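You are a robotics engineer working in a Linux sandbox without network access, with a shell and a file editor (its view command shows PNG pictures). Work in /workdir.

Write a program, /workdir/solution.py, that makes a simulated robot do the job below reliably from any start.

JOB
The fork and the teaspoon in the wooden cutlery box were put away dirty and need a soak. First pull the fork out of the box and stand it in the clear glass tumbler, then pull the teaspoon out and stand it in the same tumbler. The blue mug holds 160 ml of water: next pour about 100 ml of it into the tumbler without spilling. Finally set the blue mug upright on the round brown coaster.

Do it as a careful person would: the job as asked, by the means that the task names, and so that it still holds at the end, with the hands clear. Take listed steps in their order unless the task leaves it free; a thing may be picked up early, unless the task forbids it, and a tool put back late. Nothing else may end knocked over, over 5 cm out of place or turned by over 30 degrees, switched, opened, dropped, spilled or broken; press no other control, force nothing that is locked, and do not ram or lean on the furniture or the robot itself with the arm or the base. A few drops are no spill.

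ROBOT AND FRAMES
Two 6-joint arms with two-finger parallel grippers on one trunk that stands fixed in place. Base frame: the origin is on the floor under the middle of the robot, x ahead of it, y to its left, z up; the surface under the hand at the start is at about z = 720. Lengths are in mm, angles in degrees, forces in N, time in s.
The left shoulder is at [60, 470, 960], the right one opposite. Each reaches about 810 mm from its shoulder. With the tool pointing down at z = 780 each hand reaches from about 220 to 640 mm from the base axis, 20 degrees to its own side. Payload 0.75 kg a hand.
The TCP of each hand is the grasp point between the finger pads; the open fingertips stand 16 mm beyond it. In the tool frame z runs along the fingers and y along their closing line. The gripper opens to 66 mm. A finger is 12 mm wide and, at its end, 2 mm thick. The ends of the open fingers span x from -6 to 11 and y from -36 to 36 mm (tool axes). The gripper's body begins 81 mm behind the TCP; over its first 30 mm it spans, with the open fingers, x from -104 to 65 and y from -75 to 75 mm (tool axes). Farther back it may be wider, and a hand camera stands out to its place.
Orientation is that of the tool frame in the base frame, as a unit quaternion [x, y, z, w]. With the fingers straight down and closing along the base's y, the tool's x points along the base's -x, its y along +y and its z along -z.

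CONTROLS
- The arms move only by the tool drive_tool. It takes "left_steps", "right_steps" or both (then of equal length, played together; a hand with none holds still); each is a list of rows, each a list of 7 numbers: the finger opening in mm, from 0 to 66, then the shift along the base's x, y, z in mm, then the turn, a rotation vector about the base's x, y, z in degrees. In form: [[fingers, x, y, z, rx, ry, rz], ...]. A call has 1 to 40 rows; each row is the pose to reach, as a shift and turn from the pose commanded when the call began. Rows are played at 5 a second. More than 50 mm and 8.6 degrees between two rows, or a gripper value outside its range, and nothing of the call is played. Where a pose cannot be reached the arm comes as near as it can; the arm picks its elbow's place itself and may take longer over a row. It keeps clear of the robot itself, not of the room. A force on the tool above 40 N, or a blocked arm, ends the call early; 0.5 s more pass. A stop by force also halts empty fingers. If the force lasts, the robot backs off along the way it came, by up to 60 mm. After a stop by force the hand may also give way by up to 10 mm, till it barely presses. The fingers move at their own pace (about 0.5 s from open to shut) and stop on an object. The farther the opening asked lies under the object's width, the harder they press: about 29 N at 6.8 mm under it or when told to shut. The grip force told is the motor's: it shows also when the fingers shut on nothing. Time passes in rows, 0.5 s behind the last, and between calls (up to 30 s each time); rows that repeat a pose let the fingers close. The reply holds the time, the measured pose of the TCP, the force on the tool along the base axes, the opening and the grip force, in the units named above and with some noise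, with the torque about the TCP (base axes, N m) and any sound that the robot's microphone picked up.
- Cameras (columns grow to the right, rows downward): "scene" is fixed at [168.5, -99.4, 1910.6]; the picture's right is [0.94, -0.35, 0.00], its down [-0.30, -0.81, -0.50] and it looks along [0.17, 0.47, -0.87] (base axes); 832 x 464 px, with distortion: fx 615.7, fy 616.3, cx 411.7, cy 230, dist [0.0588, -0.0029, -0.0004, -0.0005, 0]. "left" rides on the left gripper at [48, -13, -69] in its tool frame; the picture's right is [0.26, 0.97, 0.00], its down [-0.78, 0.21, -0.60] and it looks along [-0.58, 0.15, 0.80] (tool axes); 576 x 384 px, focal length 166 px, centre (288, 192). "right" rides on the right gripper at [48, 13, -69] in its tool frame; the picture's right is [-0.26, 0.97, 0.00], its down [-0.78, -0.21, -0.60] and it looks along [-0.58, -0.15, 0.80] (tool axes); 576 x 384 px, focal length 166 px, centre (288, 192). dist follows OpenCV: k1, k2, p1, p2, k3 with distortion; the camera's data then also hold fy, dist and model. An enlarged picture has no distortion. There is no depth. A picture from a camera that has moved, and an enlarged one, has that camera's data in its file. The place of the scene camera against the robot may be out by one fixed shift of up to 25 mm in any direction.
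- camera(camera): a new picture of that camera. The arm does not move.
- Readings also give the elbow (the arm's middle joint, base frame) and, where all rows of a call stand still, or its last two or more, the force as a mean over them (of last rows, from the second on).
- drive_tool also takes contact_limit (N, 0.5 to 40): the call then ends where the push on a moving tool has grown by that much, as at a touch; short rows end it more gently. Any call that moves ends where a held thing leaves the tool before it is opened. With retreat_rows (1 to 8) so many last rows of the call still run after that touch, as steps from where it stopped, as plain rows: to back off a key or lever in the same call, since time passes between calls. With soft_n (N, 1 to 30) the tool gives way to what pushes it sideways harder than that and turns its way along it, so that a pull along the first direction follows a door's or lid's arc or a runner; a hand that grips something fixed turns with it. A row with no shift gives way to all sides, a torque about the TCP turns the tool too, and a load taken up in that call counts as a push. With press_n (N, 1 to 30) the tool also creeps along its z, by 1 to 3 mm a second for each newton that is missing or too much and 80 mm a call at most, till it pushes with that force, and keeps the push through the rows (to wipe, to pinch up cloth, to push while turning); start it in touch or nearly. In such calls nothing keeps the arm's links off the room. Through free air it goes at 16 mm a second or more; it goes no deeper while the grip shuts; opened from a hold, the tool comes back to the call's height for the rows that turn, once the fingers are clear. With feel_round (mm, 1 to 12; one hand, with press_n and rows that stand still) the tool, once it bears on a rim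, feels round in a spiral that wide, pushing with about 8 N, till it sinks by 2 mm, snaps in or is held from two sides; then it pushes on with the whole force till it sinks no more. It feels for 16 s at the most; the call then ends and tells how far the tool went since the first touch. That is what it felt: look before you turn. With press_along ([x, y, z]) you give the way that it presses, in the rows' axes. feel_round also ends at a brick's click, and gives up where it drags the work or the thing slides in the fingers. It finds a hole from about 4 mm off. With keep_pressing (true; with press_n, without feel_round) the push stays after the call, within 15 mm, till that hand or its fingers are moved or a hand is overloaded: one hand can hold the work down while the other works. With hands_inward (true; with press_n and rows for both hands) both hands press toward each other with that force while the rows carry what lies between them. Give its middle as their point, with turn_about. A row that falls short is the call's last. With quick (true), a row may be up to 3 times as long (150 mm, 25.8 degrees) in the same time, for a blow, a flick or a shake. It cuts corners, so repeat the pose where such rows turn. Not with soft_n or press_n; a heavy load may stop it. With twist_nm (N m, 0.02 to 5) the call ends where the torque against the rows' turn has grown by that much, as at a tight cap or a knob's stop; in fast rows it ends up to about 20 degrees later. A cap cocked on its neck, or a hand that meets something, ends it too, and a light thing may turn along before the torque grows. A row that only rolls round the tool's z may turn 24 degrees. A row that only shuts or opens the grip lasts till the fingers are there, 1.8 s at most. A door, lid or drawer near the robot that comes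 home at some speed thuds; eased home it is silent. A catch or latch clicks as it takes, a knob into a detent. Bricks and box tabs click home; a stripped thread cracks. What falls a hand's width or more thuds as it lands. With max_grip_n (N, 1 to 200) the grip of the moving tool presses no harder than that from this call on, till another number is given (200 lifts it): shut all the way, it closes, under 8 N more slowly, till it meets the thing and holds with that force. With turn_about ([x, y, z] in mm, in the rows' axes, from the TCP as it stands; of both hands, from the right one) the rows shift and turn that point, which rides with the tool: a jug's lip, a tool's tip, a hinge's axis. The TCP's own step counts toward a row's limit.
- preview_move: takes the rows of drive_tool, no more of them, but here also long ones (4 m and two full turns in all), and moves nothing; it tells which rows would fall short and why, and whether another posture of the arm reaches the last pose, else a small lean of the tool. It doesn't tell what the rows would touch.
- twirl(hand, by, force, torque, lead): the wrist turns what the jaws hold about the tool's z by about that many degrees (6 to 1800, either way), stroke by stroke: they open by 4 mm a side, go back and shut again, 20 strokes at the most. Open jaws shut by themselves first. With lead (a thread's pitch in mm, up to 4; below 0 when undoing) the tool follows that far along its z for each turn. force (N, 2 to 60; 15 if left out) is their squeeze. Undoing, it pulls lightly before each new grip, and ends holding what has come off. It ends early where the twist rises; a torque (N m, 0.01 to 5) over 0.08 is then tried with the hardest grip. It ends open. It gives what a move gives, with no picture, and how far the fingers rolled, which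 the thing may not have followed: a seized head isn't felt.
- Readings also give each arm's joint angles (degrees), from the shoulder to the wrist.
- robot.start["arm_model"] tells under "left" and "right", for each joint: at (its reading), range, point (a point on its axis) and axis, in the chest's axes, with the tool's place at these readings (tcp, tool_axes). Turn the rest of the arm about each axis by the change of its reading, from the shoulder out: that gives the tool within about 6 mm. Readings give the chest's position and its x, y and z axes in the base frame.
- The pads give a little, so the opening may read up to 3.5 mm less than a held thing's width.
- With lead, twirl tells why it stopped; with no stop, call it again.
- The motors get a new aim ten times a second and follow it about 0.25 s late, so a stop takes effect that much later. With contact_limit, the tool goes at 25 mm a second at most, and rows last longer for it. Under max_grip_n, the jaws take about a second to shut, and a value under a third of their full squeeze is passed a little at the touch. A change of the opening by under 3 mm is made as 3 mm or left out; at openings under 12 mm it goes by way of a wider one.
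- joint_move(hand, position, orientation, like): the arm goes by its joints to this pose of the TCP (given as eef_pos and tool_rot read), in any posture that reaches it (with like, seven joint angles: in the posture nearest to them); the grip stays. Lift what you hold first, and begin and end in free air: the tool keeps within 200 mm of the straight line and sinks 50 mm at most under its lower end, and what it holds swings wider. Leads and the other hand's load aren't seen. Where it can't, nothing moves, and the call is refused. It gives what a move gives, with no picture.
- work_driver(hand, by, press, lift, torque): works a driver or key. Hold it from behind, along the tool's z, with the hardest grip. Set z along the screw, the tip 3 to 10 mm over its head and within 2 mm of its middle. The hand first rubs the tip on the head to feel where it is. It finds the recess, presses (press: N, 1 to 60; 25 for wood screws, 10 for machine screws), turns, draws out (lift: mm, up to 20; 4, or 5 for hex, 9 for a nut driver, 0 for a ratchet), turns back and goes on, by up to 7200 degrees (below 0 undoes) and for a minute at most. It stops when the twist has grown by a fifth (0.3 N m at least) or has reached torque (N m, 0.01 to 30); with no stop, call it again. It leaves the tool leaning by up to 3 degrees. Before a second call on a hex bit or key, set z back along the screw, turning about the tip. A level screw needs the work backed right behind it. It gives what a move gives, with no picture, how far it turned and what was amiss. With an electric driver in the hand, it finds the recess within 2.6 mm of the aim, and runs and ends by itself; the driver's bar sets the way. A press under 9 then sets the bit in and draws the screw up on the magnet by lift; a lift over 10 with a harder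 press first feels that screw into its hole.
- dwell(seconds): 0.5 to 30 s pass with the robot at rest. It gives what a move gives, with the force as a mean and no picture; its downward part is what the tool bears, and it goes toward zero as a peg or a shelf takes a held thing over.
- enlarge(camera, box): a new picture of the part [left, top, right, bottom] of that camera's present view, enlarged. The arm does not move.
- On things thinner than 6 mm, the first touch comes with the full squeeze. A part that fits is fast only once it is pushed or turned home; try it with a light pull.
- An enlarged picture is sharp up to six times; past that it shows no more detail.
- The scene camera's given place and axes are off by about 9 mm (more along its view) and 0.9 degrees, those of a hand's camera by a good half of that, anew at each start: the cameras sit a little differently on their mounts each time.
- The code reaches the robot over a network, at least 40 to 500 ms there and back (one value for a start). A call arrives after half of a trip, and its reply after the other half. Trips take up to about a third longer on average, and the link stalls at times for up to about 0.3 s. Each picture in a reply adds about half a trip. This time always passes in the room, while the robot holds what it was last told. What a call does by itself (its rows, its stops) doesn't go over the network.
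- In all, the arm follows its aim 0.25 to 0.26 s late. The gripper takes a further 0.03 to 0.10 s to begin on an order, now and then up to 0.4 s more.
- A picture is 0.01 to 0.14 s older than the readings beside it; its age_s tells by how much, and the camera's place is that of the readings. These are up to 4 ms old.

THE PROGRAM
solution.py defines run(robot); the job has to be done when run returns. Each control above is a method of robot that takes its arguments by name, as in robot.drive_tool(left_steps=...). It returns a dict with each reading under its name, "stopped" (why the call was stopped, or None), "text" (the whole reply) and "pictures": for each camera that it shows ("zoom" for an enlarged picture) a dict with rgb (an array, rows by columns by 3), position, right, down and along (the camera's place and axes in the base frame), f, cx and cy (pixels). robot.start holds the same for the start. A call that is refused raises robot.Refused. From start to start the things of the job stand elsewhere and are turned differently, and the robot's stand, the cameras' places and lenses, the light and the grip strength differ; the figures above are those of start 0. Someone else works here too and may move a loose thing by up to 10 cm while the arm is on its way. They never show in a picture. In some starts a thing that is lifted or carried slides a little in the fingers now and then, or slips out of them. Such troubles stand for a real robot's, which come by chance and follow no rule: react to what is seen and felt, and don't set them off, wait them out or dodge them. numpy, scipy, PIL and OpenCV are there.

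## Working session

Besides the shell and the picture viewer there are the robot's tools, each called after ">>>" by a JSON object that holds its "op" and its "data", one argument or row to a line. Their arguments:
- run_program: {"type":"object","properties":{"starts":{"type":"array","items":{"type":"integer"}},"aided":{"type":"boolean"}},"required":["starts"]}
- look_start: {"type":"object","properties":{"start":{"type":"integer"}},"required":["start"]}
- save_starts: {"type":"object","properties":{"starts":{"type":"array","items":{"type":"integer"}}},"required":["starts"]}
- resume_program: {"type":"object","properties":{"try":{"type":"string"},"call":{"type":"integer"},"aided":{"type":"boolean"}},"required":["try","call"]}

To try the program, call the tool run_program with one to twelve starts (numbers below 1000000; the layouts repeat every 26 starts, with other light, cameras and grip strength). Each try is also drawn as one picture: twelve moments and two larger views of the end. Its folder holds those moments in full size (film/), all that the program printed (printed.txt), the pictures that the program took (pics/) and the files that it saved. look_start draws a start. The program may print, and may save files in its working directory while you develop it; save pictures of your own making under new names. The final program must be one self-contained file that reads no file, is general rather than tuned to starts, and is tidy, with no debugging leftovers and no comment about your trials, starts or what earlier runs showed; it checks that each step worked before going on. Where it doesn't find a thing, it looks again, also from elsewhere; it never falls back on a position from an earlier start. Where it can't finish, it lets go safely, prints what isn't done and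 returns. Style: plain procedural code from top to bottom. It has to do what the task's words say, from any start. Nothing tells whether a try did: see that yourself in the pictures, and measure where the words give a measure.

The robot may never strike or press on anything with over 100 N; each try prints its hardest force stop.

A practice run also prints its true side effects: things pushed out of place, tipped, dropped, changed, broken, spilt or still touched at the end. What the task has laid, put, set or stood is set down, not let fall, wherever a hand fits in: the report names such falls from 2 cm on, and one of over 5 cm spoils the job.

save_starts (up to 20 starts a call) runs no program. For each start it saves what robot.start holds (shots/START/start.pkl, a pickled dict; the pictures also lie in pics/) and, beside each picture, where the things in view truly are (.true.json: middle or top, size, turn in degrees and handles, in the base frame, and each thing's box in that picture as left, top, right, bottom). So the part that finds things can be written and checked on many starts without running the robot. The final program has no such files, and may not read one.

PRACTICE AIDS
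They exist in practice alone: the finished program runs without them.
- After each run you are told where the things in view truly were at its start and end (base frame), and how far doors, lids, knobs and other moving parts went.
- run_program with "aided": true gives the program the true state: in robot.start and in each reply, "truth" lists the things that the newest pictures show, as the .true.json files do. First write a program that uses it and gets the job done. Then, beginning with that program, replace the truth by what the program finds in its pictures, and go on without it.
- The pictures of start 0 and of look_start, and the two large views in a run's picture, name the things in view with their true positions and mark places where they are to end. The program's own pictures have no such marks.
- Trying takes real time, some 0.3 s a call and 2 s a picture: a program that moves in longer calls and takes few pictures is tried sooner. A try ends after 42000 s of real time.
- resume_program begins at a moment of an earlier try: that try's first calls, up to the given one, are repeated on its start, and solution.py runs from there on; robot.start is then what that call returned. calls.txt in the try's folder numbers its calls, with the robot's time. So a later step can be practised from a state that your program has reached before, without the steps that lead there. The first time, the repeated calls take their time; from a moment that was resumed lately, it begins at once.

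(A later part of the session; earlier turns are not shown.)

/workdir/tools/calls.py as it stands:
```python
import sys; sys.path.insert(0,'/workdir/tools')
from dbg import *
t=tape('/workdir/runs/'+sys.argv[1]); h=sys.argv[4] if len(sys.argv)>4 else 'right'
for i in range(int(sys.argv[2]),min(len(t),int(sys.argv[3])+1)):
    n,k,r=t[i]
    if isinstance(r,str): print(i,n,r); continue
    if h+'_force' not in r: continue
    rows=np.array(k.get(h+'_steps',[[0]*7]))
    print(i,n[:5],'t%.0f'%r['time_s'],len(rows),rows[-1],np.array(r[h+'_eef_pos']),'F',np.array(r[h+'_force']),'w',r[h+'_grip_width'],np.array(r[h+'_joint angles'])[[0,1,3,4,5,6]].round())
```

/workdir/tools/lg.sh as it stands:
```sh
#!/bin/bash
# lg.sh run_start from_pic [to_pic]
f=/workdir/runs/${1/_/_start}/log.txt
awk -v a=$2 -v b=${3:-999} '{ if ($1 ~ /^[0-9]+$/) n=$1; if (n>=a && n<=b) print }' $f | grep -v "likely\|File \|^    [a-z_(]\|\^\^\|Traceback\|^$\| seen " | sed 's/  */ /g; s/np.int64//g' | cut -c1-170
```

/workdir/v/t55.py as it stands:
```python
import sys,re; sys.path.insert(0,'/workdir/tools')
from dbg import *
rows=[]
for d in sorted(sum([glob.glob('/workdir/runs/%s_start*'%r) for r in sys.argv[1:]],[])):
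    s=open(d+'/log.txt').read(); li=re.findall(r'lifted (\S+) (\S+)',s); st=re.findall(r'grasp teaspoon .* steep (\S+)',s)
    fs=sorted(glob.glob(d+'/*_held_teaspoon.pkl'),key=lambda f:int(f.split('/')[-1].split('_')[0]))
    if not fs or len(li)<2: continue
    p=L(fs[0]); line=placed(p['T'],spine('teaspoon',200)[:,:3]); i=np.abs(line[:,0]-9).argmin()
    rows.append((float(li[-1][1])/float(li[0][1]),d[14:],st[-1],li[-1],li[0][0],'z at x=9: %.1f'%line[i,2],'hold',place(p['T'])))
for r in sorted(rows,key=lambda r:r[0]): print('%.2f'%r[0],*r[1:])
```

View /workdir/v/a.png

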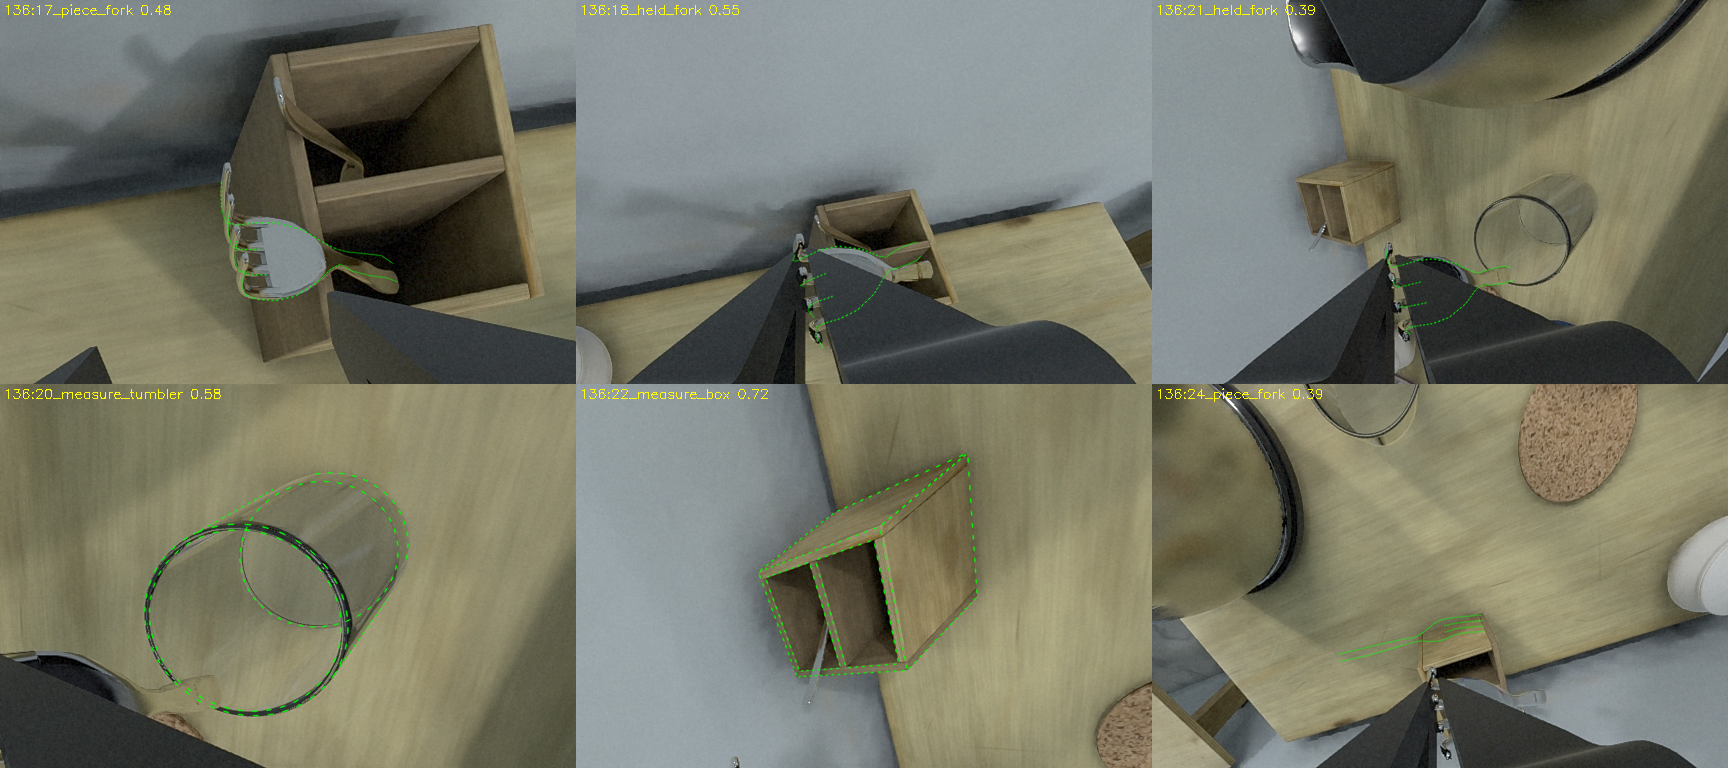

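```bash
cd /workdir && python3 v/t55.py 051; bash tools/lg.sh 051_147 0 | grep -n -i -E "grasp mug|retry|held mug|water|plan" | cut -c1-200 | head -40; echo; bash tools/lg.sh 051_131 0 | grep -n -i -E "grasp mug|retry|held mug|water|plan" | cut -c1-200 | head -50
```

```text
0.98 051_start144 24.0 ('1.6', '32.6') 1.6 z at x=9: 10.3 hold [6.  1.2 9.1]
0.99 051_start135 24.0 ('1.5', '32.9') 1.5 z at x=9: 10.6 hold [4.8 0.1 8.7]
0.99 051_start138 24.0 ('1.6', '32.6') 1.6 z at x=9: 9.8 hold [6.7 0.8 8.9]
1.00 051_start130 48.0 ('1.5', '32.7') 2.4 z at x=9: 9.8 hold [5.7 0.7 6.2]
1.00 051_start134 48.0 ('1.6', '33.3') 3.3 z at x=9: 10.2 hold [ 4.7 -0.3  5.7]
1.00 051_start132 48.0 ('1.4', '33.1') 2.7 z at x=9: 10.6 hold [5.4 0.2 6.6]
1.01 051_start137 32.0 ('1.4', '32.9') 2.0 z at x=9: 10.6 hold [6.1 1.7 8.9]
1.01 051_start147 32.0 ('1.3', '28.9') 2.0 z at x=9: 10.3 hold [6.7 2.1 9. ]
1.01 051_start154 24.0 ('1.4', '32.9') 1.4 z at x=9: 11.1 hold [6.  2.2 9.8]
1.01 051_start131 24.0 ('1.5', '33.1') 1.5 z at x=9: 11.1 hold [ 4.1 -0.1  8.9]
1.02 051_start133 24.0 ('1.4', '33.4') 1.4 z at x=9: 10.2 hold [6.2 1.  9. ]
17: 19 c61 t107 plan stand the fork 155.0
19: 20 c64 t118 plan stand the fork 154.0
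40: 31 c100 t178 plan stand the teaspoon 90.0
42: 32 c103 t186 plan stand the teaspoon 90.0
58: 42 c128 t229 water 50.0 0.065 tilt 0.0 ml 163 w 66.0
61: 44 c135 t239 grasp mug [ 62.7 45.6 72.1 13. 57.7 107.1] slant 10 clear 55.0
63: 44 c141 t249 held mug 0.74 [-11.1 37. 66.5] moved [-2.1 0.1 0.4] [-0.4 1. -0.8] 
64: 45 c141 t249 water 48.75 0.085 tilt 1.1 ml 159 w 5.2
65: 45 c145 t256 held mug 0.68 [-11.3 35.9 67.5] moved [ 0.8 0.7 -1. ] [ 0.5 -1.1 -0.3] 
66: 46 c145 t256 water 49.0 0.078 tilt 1.2 ml 160 w 5.1
67: 46 c145 t256 plan pour 41.0
70: 46 c146 t260 retry a move ended early: stopped in row 9 (right hand): the held thing left the tool; the commanded pose is now the measured one
79: 54 c189 t313 retry the mug was not found
88: 62 c230 t363 retry the mug was not found
97: 70 c271 t413 retry the mug was not found
106: 78 c312 t462 retry the mug was not found

13: 19 c64 t117 plan carry the mug 116.0
15: 20 c67 t123 plan carry the mug 116.0
17: 21 c70 t128 grasp mug [-56.1 35.4 93.6 -1. 52.3 126.9] slant 0 clear 49.221924
19: 21 c75 t137 held mug 0.70 [ 2.9 -38.3 60.9] moved [-0.2 -3.5 0.5] [-1.6 0.3 0.7] 
20: 22 c75 t137 water 48.25 0.054 tilt 1.6 ml 157 w 4.5
21: 22 c79 t143 held mug 0.60 [ 3.5 -38.4 60.9] moved [-0.6 0.2 -0.1] [ 0. 0.2 -0.3] 
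22: 23 c79 t143 water 48.75 0.056 tilt 1.9 ml 159 w 4.5
23: 23 c79 t143 plan set the mug down 43.0
24: 23 c82 t153 held mug 0.60 [ 4.8 -37.5 62.1] moved [-0.6 1.4 -1.1] [1.7 1. 0.3] 
25: 24 c82 t153 water 47.75 0.091 tilt 2.1 ml 155 w 3.8
37: 29 c106 t205 plan stand the fork 142.0
39: 30 c109 t215 plan stand the fork 141.0
60: 41 c146 t281 plan stand the teaspoon 92.0
62: 42 c149 t291 plan stand the teaspoon 92.0
78: 52 c174 t334 water 50.25 0.071 tilt 0.0 ml 164 w 66.0
81: 54 c181 t348 grasp mug [66.1 35.7 92. 3.2 51.9 93.2] slant 0 clear 36.120613
83: 54 c186 t356 held mug 0.62 [ 3.3 37.2 61.1] moved [-0.3 2.9 0.5] [ 0.9 0.4 -0.3] 
84: 55 c186 t356 water 48.5 0.097 tilt 1.0 ml 158 w 5.2
85: 55 c190 t363 held mug 0.59 [ 3.4 37. 62. ] moved [-0. -0.2 -0.9] [-0.2 0.5 -0.3] 
86: 56 c190 t363 water 48.75 0.097 tilt 1.4 ml 159 w 5.2
87: 56 c190 t363 plan pour -3.0
90: 56 c191 t367 retry a move ended early: stopped in row 13 (right hand): the held thing left the tool; the commanded pose is now the measured one
94: 59 c205 t391 grasp mug [65.8 40.2 82.9 3.2 56.4 42.9] slant 0 clear 48.69737
96: 59 c209 t398 held mug 0.66 [ 1.2 37.4 58.9] moved [ 0.2 0.9 -0.1] [ 1.4 -0.1 0.1] 
97: 60 c209 t398 water 49.75 0.078 tilt 1.4 ml 162 w 4.0
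98: 60 c213 t405 held mug 0.60 [ 1.9 37.6 58.7] moved [-0.7 -0.2 0.2] [0.2 0.3 0.5] 
99: 61 c213 t405 water 49.0 0.068 tilt 3.1 ml 160 w 4.0
100: 61 c213 t405 plan pour -2.0
102: 62 c216 t413 plan pour -2.0
103: 62 c219 t419 held mug 0.68 [ 2.4 38.1 58.7] moved [-0.7 0.3 -0. ] [-0.2 0.1 0.2] 
104: 63 c219 t419 water 48.5 0.099 tilt 30.9 ml 158 w 4.0
106: 63 c222 t424 held mug 0.72 [ 2.7 38.4 59. ] moved [-0.4 0.1 -0.3] [ 0.1 0.5 -0. ] 
107: 64 c222 t424 water 46.0 0.051 tilt 44.5 ml 148 w 4.0
108: 64 c226 t430 held mug 0.61 [ 5.7 37.1 60.2] moved [-2. -2.7 -1.2] [-2.9 2. 0. ] 
109: 65 c226 t430 water 19.5 0.077 tilt 45.7 ml 58 w 3.5
112: 65 c227 t434 plan set the mug down 46.0
113: 65 c230 t442 held mug 0.45 [ 4.8 36.6 59.7] moved [ 1. -0. 0.6] [-0. -0.6 -0.3] 
114: 66 c230 t442 water 21.75 0.035 tilt 1.1 ml 57 w 3.5
118: 67 c240 t462 plan carry the mug 39.0
120: 68 c243 t467 plan carry the mug 39.0
122: 69 c246 t472 grasp mug [53.8 36.7 89.5 24.5 61.9 60.7] slant 20 clear 14.621265
124: 69 c253 t482 held mug 0.76 [-27.9 35. 74.4] moved [ 2.5 -0.7 0.7] [-1.5 -0.8 0.2] 
125: 70 c253 t482 water 24.0 0.021 tilt 1.7 ml 66 w 6.2
126: 70 c257 t489 held mug 0.77 [-27.9 32.9 76.3] moved [-2. -0.8 -1.8] [-0.3 1.7 -0.3] 
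127: 71 c257 t489 water 23.5 0.017 tilt 1.4 ml 64 w 6.2
128: 71 c257 t489 plan set the mug down 45.0
129: 71 c260 t496 held mug 0.78 [-27.7 33.4 76.2] moved [0.2 0.5 0.2] [ 0.3 -0. -0. ] 
130: 72 c260 t496 water 22.25 0.017 tilt 1.2 ml 59 w 6.2
134: 73 c272 t518 water 21.25 0.048 tilt 0.0 ml 55 w 66.0
```

View /workdir/runs/051_start147/film.png

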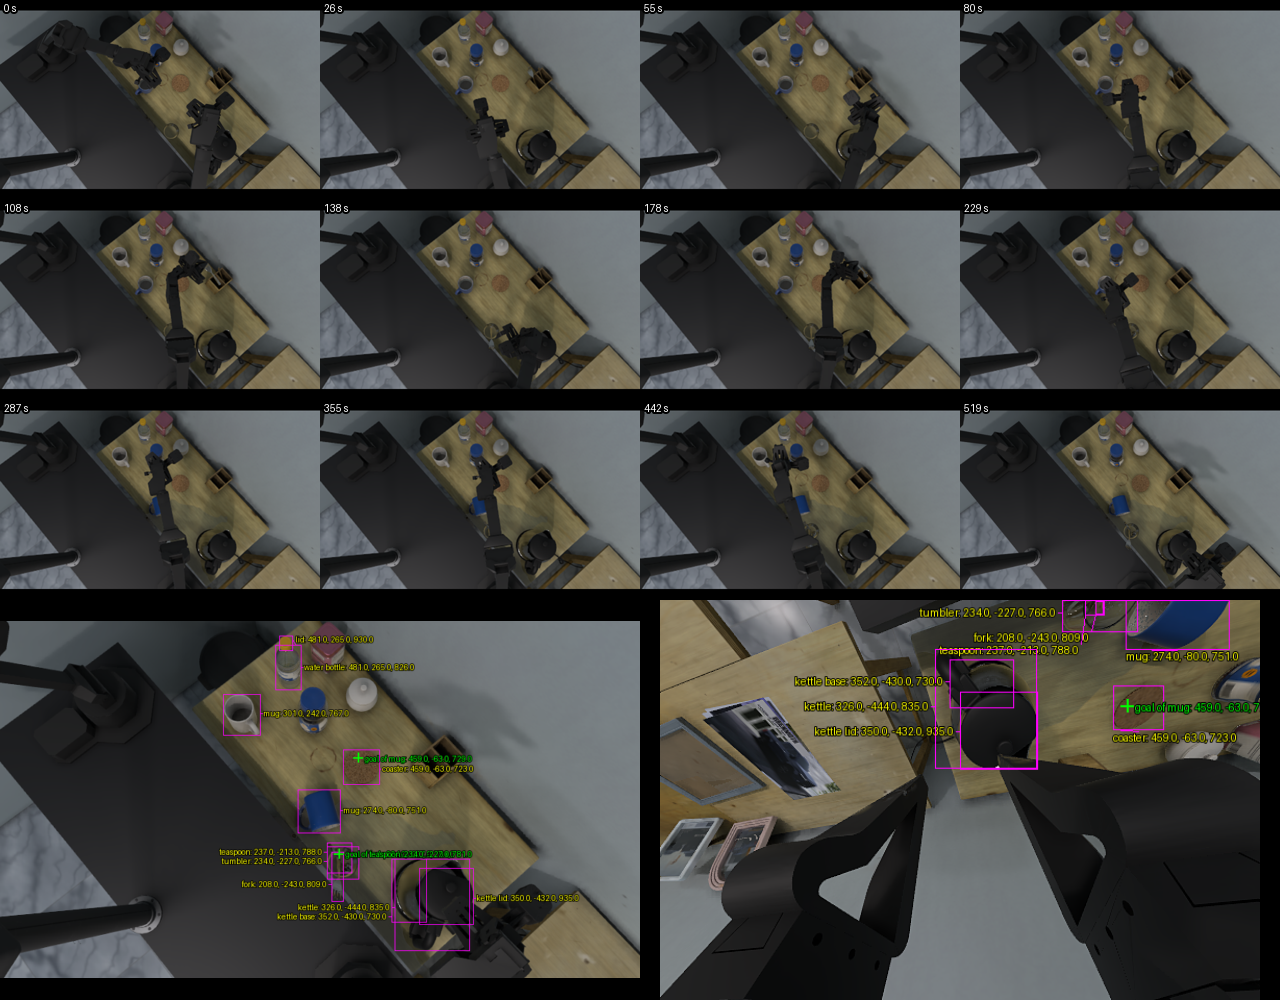

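```bash
cd /workdir && python3 tools/calls.py 051_start147 136 148 | cut -c1-200; echo; python3 tools/calls.py 051_start131 182 193 | cut -c1-200; grep -E "^ *146\b" runs/051_start147/calls.txt | cut -c1-2500; ls runs/051_start147 | grep -v pkl | head -20
```

```text
136 drive t243 15 [ 44.   -8.6  13.9 -67.7   0.3  -0.2   0.2] [271.9  25.5 789.2] F [ -9.4 -18.8   3.3] w 43.9 [ 63.  46.  72.  13.  58. 107.]
137 drive t245 6 [44.   6.3  8.4 27.9  2.8 -2.1  0.2] [274.9  30.8 795.8] F [ 4.1  8.9 -6.3] w 43.9 [ 63.  46.  72.  13.  57. 107.]
138 drive t247 6 [ 44.   -4.7 -12.6 -25.3  -3.1   2.4  -0.4] [273.7  26.9 793.2] F [1.5 4.2 3.4] w 43.9 [ 63.  46.  72.  13.  58. 107.]
139 drive t249 6 [0. 0. 0. 0. 0. 0. 0.] [273.7  26.8 793.3] F [-1.3 -4.5  3.2] w 5.2 [ 63.  46.  72.  13.  58. 107.]
140 dwell t250 1 [0 0 0 0 0 0 0] [273.7  26.8 793.3] F [-2.7 -3.7  4.1] w 5.2 [ 63.  46.  72.  13.  58. 107.]
142 drive t253 10 [ 0.   3.1  7.5  9.5  1.9 -0.7 -0.2] [274.2  26.7 793.7] F [ -8.8 -17.2   1.6] w 5.2 [ 62.  46.  72.  14.  58. 107.]
143 drive t255 10 [ 0.   1.5  8.4 54.1  2.6 -2.   0.5] [275.2  32.8 821.7] F [ -0.9  -2.9 -14.3] w 5.1 [ 63.  43.  70.  12.  60. 108.]
144 dwell t256 1 [0 0 0 0 0 0 0] [275.2  32.8 821.8] F [ -0.9  -2.1 -15. ] w 5.1 [ 63.  43.  70.  12.  60. 108.]
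146 drive t260 18 [   0.   105.2 -144.7  136.6   -2.7   -4.8   36.5] [341.4 -23.2 906. ] F [-3.3 -4.6 -1.7] w 0.0 [54. 36. 67. 11. 75. 83.]
147 drive t261 2 [34.  0.  0.  0.  0.  0.  0.] [341.  -22.8 906.1] F [-1.2 -2.4 -1.2] w 34.1 [54. 36. 67. 11. 75. 83.]
148 drive t264 13 [34.   8.5 -5.5 95.4  3.2 -2.   0.1] [348.9 -26.6 984. ] F [ -3.5  -2.3 -10. ] w 34.1 [53. 33. 58. 11. 85. 84.]

182 drive t352 14 [ 44.   -0.5   0.6 -67.   -0.2  -0.6  -0.4] [239.3 -44.6 786.7] F [1.8 2.5 5.5] w 44.0 [66. 36. 92.  3. 52. 93.]
183 drive t353 2 [44.   1.9  6.4  2.8  0.9 -0.2 -0.1] [240.  -43.  785.9] F [ -5.6 -13.1   4.3] w 44.0 [66. 36. 92.  3. 52. 93.]
184 drive t356 6 [0. 0. 0. 0. 0. 0. 0.] [240.1 -42.4 785.7] F [-2.5 -7.8  6.1] w 5.2 [66. 36. 92.  3. 52. 93.]
185 dwell t357 1 [0 0 0 0 0 0 0] [240.1 -42.3 785.7] F [-2.1 -7.4  6.5] w 5.2 [66. 36. 92.  3. 52. 93.]
187 drive t360 10 [ 0.   2.8  6.9  6.9  1.6 -0.6 -0.1] [241.5 -37.7 786.4] F [-3.6 -9.7 -0.8] w 5.2 [66. 36. 91.  3. 52. 94.]
188 drive t363 10 [ 0.   1.6 -0.5 50.2  1.6 -0.2  0.2] [239.4 -40.3 815.4] F [ -0.8   1.3 -15. ] w 5.2 [66. 33. 91.  3. 56. 93.]
189 dwell t364 1 [0 0 0 0 0 0 0] [239.4 -40.3 815.4] F [ -0.4   0.8 -14.2] w 5.2 [66. 33. 91.  3. 56. 93.]
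191 drive t368 25 [  0.  -61.8 -51.6 150.3  -0.1  -7.3  71.5] [236.5   3.5 907. ] F [ -7.7 -17.6  -1.7] w 0.0 [69. 32. 74.  2. 72. 61.]
192 drive t369 2 [34.  0.  0.  0.  0.  0.  0.] [236.7   4.5 907.2] F [ 0.  -0.1  3.8] w 34.0 [69. 32. 74.  2. 72. 61.]
193 drive t372 13 [34.  -3.2  1.7 94.1  3.6 -1.   0.8] [236.5   7.7 978.6] F [ 0.7  1.5 -8.5] w 34.0 [69. 28. 65.  3. 83. 61.]
146 260.2 s drive_tool
calls.txt
film
film.png
log.txt
pics
printed.txt
solution.py
```

```bash
cd /workdir && cat src/c_plan.py
```

```text
# ---------------------------------------------------------------- shapes of the things

# Cutlery as it leans toward +y, from its foot to its top: y, z and half width, measured from where it is gripped.
PROFILES = {
    "fork": np.array([(-114.8, -137, 5), (-92.8, -105, 5.3), (-75.8, -86, 4.8), (-59.8, -67, 3.8), (-48.8, -51, 2.8),
                      (-42.8, -45, 4.3), (-33.8, -38, 8.8), (-23.8, -33, 12), (-15.8, -29, 12.3), (-8.8, -23, 11.2),
                      (-3.8, -15, 10.3), (-0.2, -1, 10), (2.6, 17, 10)]),
    "teaspoon": np.array([(-76, -108, 3), (-68, -101, 12), (-59, -89, 14), (-52, -73, 9), (-47, -59, 2.2),
                          (-30, -39, 2.5), (-18, -23, 3.8), (-9, -12, 4.2), (-1, -1.5, 4.6), (5, 10, 4.8)]),
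}
# Slope of each piece where it is gripped, and how much less it is where fingers that lie along it end.
SLOPES = {"fork": (78.0, 6.0), "teaspoon": (57.0, 0.0)}
IN_BOX = {"fork": (-24, 80.4, 143), "teaspoon": (24, 47, 111)}
# The fingers meet at their tips first, so the thin teaspoon is pinched this much nearer to them when it lies across.
NEARER_TIPS = {"fork": 0.0, "teaspoon": 7.0}
GRIP_ROLL = {"fork": 10.0, "teaspoon": 30.0}
STAND_ROLLS = {"fork": [0, 30, 150, 180, -150, -30], "teaspoon": [0, 35, 70, 135, 180, -135, -70, -35]}
CUTLERY_OPENING = 42
HEADINGS = np.arange(0, 360, 10.0)

MUG_HEIGHT, MUG_BORE, MUG_FLOOR = 95.0, 34.6, 6.5
TUMBLER_HEIGHT, TUMBLER_FLOOR, COASTER_HEIGHT = 92.0, 11.0, 6.0
# The mug's tilts where it arrives high over the tumbler and where it waits to pour, and its lip's place past the axis.
HIGH_TILT, READY_TILT, LIP_AHEAD = 30.0, 44.0, -4.0
# From place to place on the table the mug is carried this low.
CARRY_HEIGHT = 28.0

# Radius and height of each thing's top.
TOPS = {"box": (52, 95), "tumbler": (38.5, 91), "mug": (37.5, 94), "coaster": (50, 4),
        "kettle": (57, 217), "jar": (33, 164), "bare spot": (90, 4)}
# Room taken by each thing: middle x and y, half length and width, rounding radius, bottom, top.
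BULK = {
    "box": [(0, 0, 50, 42, 0, 0, 95)],
    "wall": [(165, 0, 100, 1500, 0, 0, 900)],
    "tumbler": [(0, 0, 0, 0, 40, 0, 92)],
    "mug": [(0, 0, 0, 0, 39, 0, 95), (58, 0, 12, 0, 7, 10, 88)],
    "coaster": [(0, 0, 0, 0, 50, 0, 6)],
    "kettle": [(0, 0, 0, 0, 92, 0, 130), (0, 0, 0, 0, 80, 0, 222), (0, 0, 0, 0, 30, 0, 242)],
    "jar": [(0, 0, 0, 0, 42, 0, 168)],
    "arms": [(60, 470, 0, 0, 105, 0, 300), (60, -470, 0, 0, 105, 0, 300)],
    "uncharted": [(0, 0, 2000, 2000, 0, 0, 225)],
    "far end": [(0, 1105, 2000, 1000, 0, 0, 225)],
    "table": [(0, 0, 2000, 2000, 0, -100, 0)],
    "stand": [(-125, 0, 300, 600, 10, 0, 121)],
}

# The poses of the things, what each piece of cutlery is in or on, the poses through which each thing was last
# lifted, and the millilitres of water.
world, inside, lifted, water = {}, {}, {}, {}


def spine(name, count=14):
    """Points along a piece of cutlery, with its half width."""
    profile = PROFILES[name]
    run = np.r_[0, np.cumsum(size(np.diff(profile[:, :2], axis=0)))]
    y, z, half = (np.interp(np.linspace(0, run[-1], count), run, column) for column in profile.T)
    return np.c_[np.zeros(count), y, z, half]


def balls_of(name):
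    """Balls (x, y, z, radius) that fill a thing which is carried."""
    if name in PROFILES:
        return spine(name)
    wall = [np.c_[ring(28, z, count=10)[:, 0], np.full(9, 12.0)] for z in (11, 84)]
    return np.vstack(wall + [(0, 0, 39, 40), (0, 0, 58, 40), (58, 0, 24, 11), (67, 0, 50, 12), (58, 0, 76, 11)])


def finger_balls(opening):
    return np.array([(x, side * (opening / 2 + y), z, r) for side in (1, -1) for x, y, z, r in
                     ((4, 2, 11, 6), (4, 5, 0, 8), (4, 9, -14, 12), (4, 16, -30, 17), (4, 23, -52, 25))], float)


def hand_balls(opening):
    rail = [(0, y, -96, 24) for y in (-54, -18, 18, 54)]
    rest_of_it = [(50, -13 * SIDE[rig["hand"]], -85, 24), (-68, 0, -115, 40), (0, 0, -135, 42), (0, 0, -190, 45)]
    return np.vstack([finger_balls(opening), rail, rest_of_it])


def carried(T, balls):
    """Balls moved by poses; the poses' and the balls' leading axes broadcast."""
    middles = balls[..., :3] @ back(axes(T)) + place(T)[..., None, :]
    return np.concatenate([middles, np.broadcast_to(balls[..., 3:], middles.shape[:-1] + (1,))], -1)


def gap(balls, ignoring=()):
    """The least distance from each set of balls to the known things; -1000 where one that can't yield is touched.

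    The distance to the robot's stand counts threefold, since the arm adds a margin of its own there.
    """
    balls = balls.astype(np.float32)
    firm, loose = np.full((2,) + balls.shape[:-1], 100, np.float32)
    for name, T in world.items():
        if name in ignoring:
            continue
        if name in PROFILES:
            for ball in carried(T, spine(name)).astype(np.float32):
                loose = np.minimum(loose, size(balls[..., :3] - ball[:3]) - ball[3])
            continue
        x, y, z = np.moveaxis(placed(undo(T).astype(np.float32), balls[..., :3]), -1, 0)
        for mx, my, half_x, half_y, radius, bottom, top in BULK[name]:
            beside = np.hypot(np.maximum(np.abs(x - mx) - half_x, 0), np.maximum(np.abs(y - my) - half_y, 0)) - radius
            over = np.maximum(z - top, bottom - z)
            away = np.where((beside > 0) & (over > 0), np.hypot(beside, over), np.maximum(beside, over))
            firm = np.minimum(firm, (away - balls[..., 3]) * (3 if name == "stand" else 1))
    return np.where(firm > 0, np.minimum(firm, loose - balls[..., 3]), -1000).min(-1)


def arm_balls(T, opening):
    elbow = forward(inverse(T))[1][..., None, :]
    wrist = (place(T) - axes(T)[..., 2] * HAND)[..., None, :]
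    forearm = wrist + (elbow - wrist) * np.array([[0.17], [0.34], [0.51]])
    forearm = np.concatenate([forearm, np.full(forearm.shape[:-1] + (1,), 38.0)], -1)
    return np.concatenate([carried(T, hand_balls(opening)), forearm], -2)


def rate(paths, opening, load=None, arm_ignores=(), load_ignores=(), enough=35.0, laden=False):
    """How good each path of tool poses is: its clearance plus a bonus for staying off the joints' ends.

    Below zero, a path is out of reach or touches something. load holds the carried balls in the tool frame.
    """
    q = joints_for(paths)
    room = np.minimum(q - LOWEST - laden * LADEN, HIGHEST - q).min((-1, -2))
    ok = (room > 0) & (np.abs(np.diff(q, axis=-2)).max((-1, -2), initial=0) < 45)
    clear = np.full(ok.shape, -1000.0)
    clear[ok] = gap(arm_balls(paths[ok], opening), arm_ignores).min(-1)
    if load is not None:
        loads = np.broadcast_to(load, ok.shape + load.shape[-2:])[ok][:, None]
        clear[ok] = np.minimum(clear[ok], gap(carried(paths[ok], loads), load_ignores).min(-1))
    merit = np.minimum(clear, enough) + np.minimum(room, 15) * np.minimum(clear / 10, 1)
    return np.where(clear > 0, merit, np.maximum(3 * clear, -1000))


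def unhidden(points, balls):
    """Which points, given in the tool frame, lie in the hand camera's picture and behind none of the balls."""
    lens = eye(rig, rig["errors"], True)
    rays, middles = points - place(lens), balls[:, :3] - place(lens)
    x, y, z = np.moveaxis(rays @ axes(lens), -1, 0)
    along = unit(rays) @ middles.T
    nearest = np.clip(along, 0, size(rays)[..., None])
    missed = (middles**2).sum(1) - 2 * nearest * along + nearest**2 > balls[:, 3]**2
    return (np.abs(x) < 1.6 * z) & (np.abs(y) < 1.1 * z) & missed.all(-1)


def unblocked(points, eyes, ignoring):
    """Which points have no known thing between them and the eyes, but for cutlery and those to be ignored."""
    sight = points[..., None, :] + (eyes - points)[..., None, :] * np.linspace(0.05, 0.8, 10)[:, None]
    return gap(np.concatenate([sight, 0 * sight[..., :1]], -1), [*ignoring, "uncharted", *PROFILES]) > 0


def load_balls():
    return carried(undo(rig["hold"]), balls_of(rig["held"])) if rig["held"] else None


def blinds():
    """The balls that hide a part of the hand camera's view."""
    return np.vstack([finger_balls(rig["opening"])] + ([load_balls()] if rig["held"] == "mug" else []))


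def grid(*ranges):
    return [values.ravel() for values in np.meshgrid(*ranges, indexing="ij")]


def tilt_of(T):
    return np.degrees(np.arccos(np.clip(T[..., 2, 2], -1, 1)))


def levelled(T, most):
    """The same poses with their z turned up to within so many degrees of upright."""
    lean = np.cross(axes(T)[..., 2], Z)
    angle = np.maximum(tilt_of(T) - most, 0)
    return pose(place(T), turn(lean * (angle / (size(lean) + 1e-12))[..., None]) @ axes(T))


# ---------------------------------------------------------------- plans

def grasps_in_box(name):
    """Grasps by the faces of a piece that stands in the box, the ways out with it, and their merits."""
    piece = world[name]
    steep, roll, flip, slant = grid(np.arange(0, 81, 8), np.linspace(-1, 1, 7) * GRIP_ROLL[name], [0, 180], [1, -1])
    along = np.sin(np.radians(steep))**2
    frame = spin(X, SLOPES[name][0] - SLOPES[name][1] * along - 90)
    pinch = pose(np.outer(NEARER_TIPS[name] * (along - 1), Z) - [4, 0, 3])
    flat = pose([0, 0, 0], frame @ spin(Y, 180 - slant * (90 - steep)) @ spin(Z, flip)) @ pinch
    grasps = piece @ pose([0, 0, 0], turn(frame[..., 2] * roll[:, None])) @ flat
    foot = pose(placed(piece, spine(name)[0, :3]))
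    free = pose(place(foot) + axes(piece) @ [0, 14, 118], spin(axes(world["box"])[:, 1], -18))
    return flat, between(foot, free, 6) @ undo(foot) @ grasps[:, None], -14 * (roll / GRIP_ROLL[name])**2


def grasps_on_table(name):
    """Grasps by the edges of a piece that lies on the table, near its top, the ways up with it, and their merits."""
    line = placed(world[name], spine(name)[:, :3])
    slant, flip, point = grid(np.arange(-20, 31, 10), [0, 180], [9, 10, 11, 12])
    tips = pose(line[point] * [1, 1, 0] + TABLE * Z, facing(bearing(line[0] - line[-1]), slant, flip))
    grasps = tips @ pose([-4, 0, -17])
    worth = -0.8 * np.abs(slant) - 8 * np.abs(point - 11)
    return undo(world[name]) @ grasps, between(grasps, shifted(grasps, 130 * Z), 6), worth


def cutlery_grasps(name):
    """Ways to take a piece from where it is: merits, the tool in the piece's frame, and paths in and out.

    Holds in which the hand's camera sees the piece count for more.
    """
    holds, ways_out, worth = grasps_in_box(name) if inside[name] == "box" else grasps_on_table(name)
    paths = np.concatenate([between(ways_out[:, 0] @ pose([0, 0, -60]), ways_out[:, 0], 4), ways_out[:, 1:]], 1)
    seen = unhidden(placed(undo(holds), spine(name)[:, :3]), finger_balls(3)).mean(-1)
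    merit = rate(paths, CUTLERY_OPENING, arm_ignores=[name, "table", "coaster"], enough=12)
    return merit * (1 + 4 * np.minimum(seen, 0.4)) + 20 * seen + worth, holds, paths


def lying(name, spot, reach):
    """Poses of a piece that lies on the table, either side up, with its middle within reach of a spot."""
    points = spine(name, 60)[:, :3]
    chord = points[-1] - points[0]
    R = spin(Y, [[0], [180]]) @ spin(X, np.arange(-12, 13) - np.degrees(np.arctan2(chord[2], chord[1])))
    lowest = rotated(R[:, :, None], points - points.mean(0))[..., 2].min(-1)
    flat = pose(np.outer(1 - lowest.max(1), Z), R[[0, 1], lowest.argmax(1)]) @ pose(-points.mean(0))
    heading, across, along = grid(np.arange(0, 360, 4), np.arange(-reach, reach, 4), np.arange(-reach, reach, 7))
    poses = pose([*spot[:2], TABLE], spin(Z, heading)) @ pose(np.c_[across, along, 0 * along]) @ flat[along % 2]
    return poses[np.hypot(across, along) < reach]


def leaning(name, toward, roll, lean, foot):
    """Poses of a piece that leans in the tumbler toward a bearing, its foot given along and across that bearing."""
    points = spine(name, 60)[:, :3]
    chord = points[np.argmax(size(points - points[0]) > 95)] - points[0]
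    R = spin(Z, toward - 90) @ spin(X, -lean) @ spin(Z, roll) @ spin(X, np.degrees(np.arctan2(chord[1], chord[2])))
    return pose(place(world["tumbler"]) + rotated(spin(Z, toward), foot) - rotated(R, points[0]), R)


def stands(name):
    """Ways for a piece to go into the tumbler, as its poses from above the rim down to the floor, and their merits.

    A good way leaves the piece clear of the moves that are still to come, even if it slides some way round the rim.
    """
    toward, roll = grid(np.arange(0, 360, 15), STAND_ROLLS[name])
    ways = between(leaning(name, toward, roll, 29, [3, 0, TUMBLER_HEIGHT + 32]),
                   leaning(name, toward, roll, 29, [-16, 0, TUMBLER_FLOOR + 3]), 5)
    resting = carried(leaning(name, toward, roll, 40, [-29, 0, TUMBLER_FLOOR + 2]), spine(name)[7::2])

    def spare(balls):
        balls = balls.reshape(-1, 4)
        room = (size(resting[:, :, None, :3] - balls[:, :3]) - balls[:, 3] - resting[:, :, None, 3]).min((1, 2))
        room = np.minimum(room, 30) + np.minimum(room, 12)
        astray = [np.roll(room, steps * len(STAND_ROLLS[name])) for steps in range(-2, 3)]
        return np.average(astray, 0, [1, 2, 2, 2, 1])

    merit, plans = -7 * np.abs(np.sin(np.radians(roll))), mug_plans()
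    if plans:
        merit += np.max([1.5 * spare(swept) + 0.5 * (worth - plans[0][0]) for worth, _, swept in plans], 0)
    if name == "fork" and inside.get("teaspoon") == "box":
        worth, _, paths = cutlery_grasps("teaspoon")
        merit += spare(arm_balls(paths[worth.argmax()], CUTLERY_OPENING))
    return ways, merit + 1.5 * np.minimum(gap(carried(ways, spine(name)), [name, "tumbler", "table"]).min(-1), 8)


def stand_merits(name, holds):
    """Merits of each hold with each way into the tumbler, and the tool's paths."""
    ways, worth = stands(name)
    paths = ways[None] @ holds[:, None, None]
    away = paths[:, :, -1:] @ pose([0, 0, -60])
    return worth + 1.5 * rate(np.concatenate([paths, away], 2), 36, arm_ignores=[name], enough=20), paths


def plan_piece(name):
    """The path into and out of the grasp that best suits taking a piece and standing it, and its hold."""
    merit, holds, paths = cutlery_grasps(name)
    top = np.argsort(-merit)[:20]
    total = merit[top] + stand_merits(name, holds[top])[0].max(1)
    best = top[total.argmax()]
    if total.max() < -300:
        raise Trouble("the %s cannot be reached" % name)
    return paths[best], holds[best]


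def best_of(merits, paths, job):
    if merits.max() < -300:
        raise Trouble("there is no room to " + job)
    note("plan", job, merits.max().round())
    return paths[0, merits.argmax()], merits.argmax()


def plan_stand():
    return best_of(*stand_merits(rig["held"], rig["hold"][None]), "stand the " + rig["held"])


def mug_holds():
    """Ways to pinch the mug's rim with its inside in the camera's view: the tool in the mug's frame, and a merit.

    Slanting fingers reach farther but span more of the rim, so they go less deep and hold less well.
    """
    around, slant, side = grid(np.r_[-140:-39:10, 40:141:10], [0, 10, 20, 28, 36], [1, -1])
    depth = np.interp(slant, [0, 10, 20, 36], [33, 28, 18, 11])
    pinch = pose(np.c_[35.3 - slant / 20, 0 * slant, MUG_HEIGHT - depth], facing(-90 * side))
    holds = spin_poses(around) @ pinch @ pose(np.outer(0.13 * slant - 3, X), spin(Y, slant))
    handle_lever = np.abs(np.sin(np.radians(around)))
    return holds, 16 * (side == SIDE[rig["hand"]]) - 0.6 * slant * handle_lever - 0.09 * slant**2


def pour_poses(hold, heading, tilt):
    """The mug's poses with its lip, opposite the fingers, over the tumbler and pointing along the heading."""
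    lip = bearing(-place(hold @ pose([4, 0, 0])))
    heading, tilt, lip = np.broadcast_arrays(heading, tilt, lip)
    R = spin(Z, heading) @ spin(Y, tilt) @ spin(Z, -lip)
    steep = np.radians(np.maximum(tilt, READY_TILT))
    over_rim = np.maximum((11 + (LIP_AHEAD + 40) * np.cos(steep)) / np.sin(steep), 33)
    height = TUMBLER_HEIGHT + over_rim + 5 * np.maximum(READY_TILT - tilt, 0)
    spot = place(world["tumbler"]) + rotated(spin(Z, heading), LIP_AHEAD * X) + height[..., None] * Z
    return pose(spot - rotated(R, rotated(spin(Z, lip), [37, 0, MUG_HEIGHT])), R)


def pour_merits(holds):
    tilts = np.array([HIGH_TILT, READY_TILT, 56, 68, 78])
    paths = pour_poses(holds[:, None, None], HEADINGS[:, None], tilts) @ holds[:, None, None]
    load = carried(undo(holds), balls_of("mug"))[:, None]
    return rate(paths, 4, load, ["mug"], ["mug", "tumbler"], laden=True), paths


def on_coaster():
    return place(world["coaster"]) + COASTER_HEIGHT * Z


def reach_to(T, hand):
    return apart(T, pose(shoulder(hand)))


def nearer_hand(name):
    return min(SIDE, key=lambda hand: reach_to(world[name], hand))


def free_spot(hands):
    """A place on the table with room around it, where these hands can lift the mug."""
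    across = [place(undo(world["wall"]) @ world[name])[1] for name in TOPS if name in world]
    x, y = grid(np.arange(-365, -100, 10.0), np.arange(min(across), max(across), 10.0))
    spots = world["wall"] @ pose(np.c_[x, y, 0 * x])
    merit = np.minimum(gap(carried(spots, np.array([(0, 0, 0, 40.0)])), ["mug", "table"]), 80)
    for hand in hands:
        merit -= 0.6 * np.maximum(np.abs(reach_to(spots, hand) - 410) - 110, 0)
    return place(spots)[np.argmax(merit - 0.02 * apart(spots, world["tumbler"]))]


def setting_merits(holds, spot, laden=1.0):
    mugs = pose(spot, spin(Z, HEADINGS))
    paths = between(shifted(mugs, CARRY_HEIGHT * Z), mugs, 3) @ holds[:, None, None]
    paths = np.concatenate([paths, paths[:, :, -1:] @ pose([0, 0, -65])], 2)
    load = carried(undo(holds), balls_of("mug"))[:, None]
    return np.minimum(rate(paths[:, :, :3], 4, load, ["mug"], ["mug", "coaster", "table"], laden=laden),
                      rate(paths[:, :, 2:], 30, arm_ignores=["mug"])) * (0.88 + 0.12 * mugs[:, 0, 0]), paths


def taking_paths(holds):
    grasps = world["mug"] @ holds
    raised = shifted(grasps, CARRY_HEIGHT * Z)
    return np.concatenate([between(grasps @ pose([0, 0, -68]), grasps, 3), raised[..., None, :, :]], -3)


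def mug_plans():
    """For each heading of the pour, best first: the merit, the best hold on the mug, and the balls that it sweeps."""
    holds, worth = mug_holds()
    taking = rate(taking_paths(holds), 44, arm_ignores=["mug"], laden=True)
    top = np.argsort(-worth - 2 * taking)[:56]
    holds, worth, taking = holds[top], worth[top], taking[top]
    (pouring, pours), (setting, sets) = pour_merits(holds), setting_merits(holds, on_coaster(), 0.6)
    parts = np.broadcast_arrays(taking[:, None], pouring, np.maximum(setting.max(1), 18)[:, None])
    merit = np.sum(parts, 0) + np.min(parts, 0) + worth[:, None]
    plans = []
    for way, best in enumerate(merit.argmax(0)):
        if merit[best, way] > -300:
            down = sets[best, setting[best].argmax(), :4 * (setting[best].max() > 0)]
            swept = np.concatenate([taking_paths(holds[best]), pours[best, way], down])
            balls = np.concatenate([arm_balls(swept, 30), carried(swept @ undo(holds[best]), balls_of("mug"))], 1)
            plans.append((merit[best, way], holds[best], balls))
    return sorted(plans, key=lambda plan: -plan[0])


def plan_mug():
    plans = mug_plans()
    if not plans:
        raise Trouble("there is no way to take the mug and pour")
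    return taking_paths(plans[0][1]), plans[0][1]


def plan_carry(spot):
    """A way to take the mug to a spot, pinching it on a side that doesn't face the uncharted things beyond it."""
    holds, worth = mug_holds()
    beyond = (place(world["mug"] @ holds) - place(world["mug"])) @ unit(place(world["mug"]) - spot)
    merit = rate(taking_paths(holds), 44, arm_ignores=["mug"], laden=True) + setting_merits(holds, spot)[0].max(1)
    return best_of(merit + worth - 2 * np.maximum(beyond - 8, 0), taking_paths(holds)[None], "carry the mug")


def plan_pour():
    return best_of(*pour_merits(rig["hold"][None]), "pour")


def plan_setting(spot):
    merits, paths = setting_merits(rig["hold"][None], spot, 0.4)
    return best_of(merits - 0.05 * size(joints_for(paths[:, :, 0]) - joints()), paths, "set the mug down")
```

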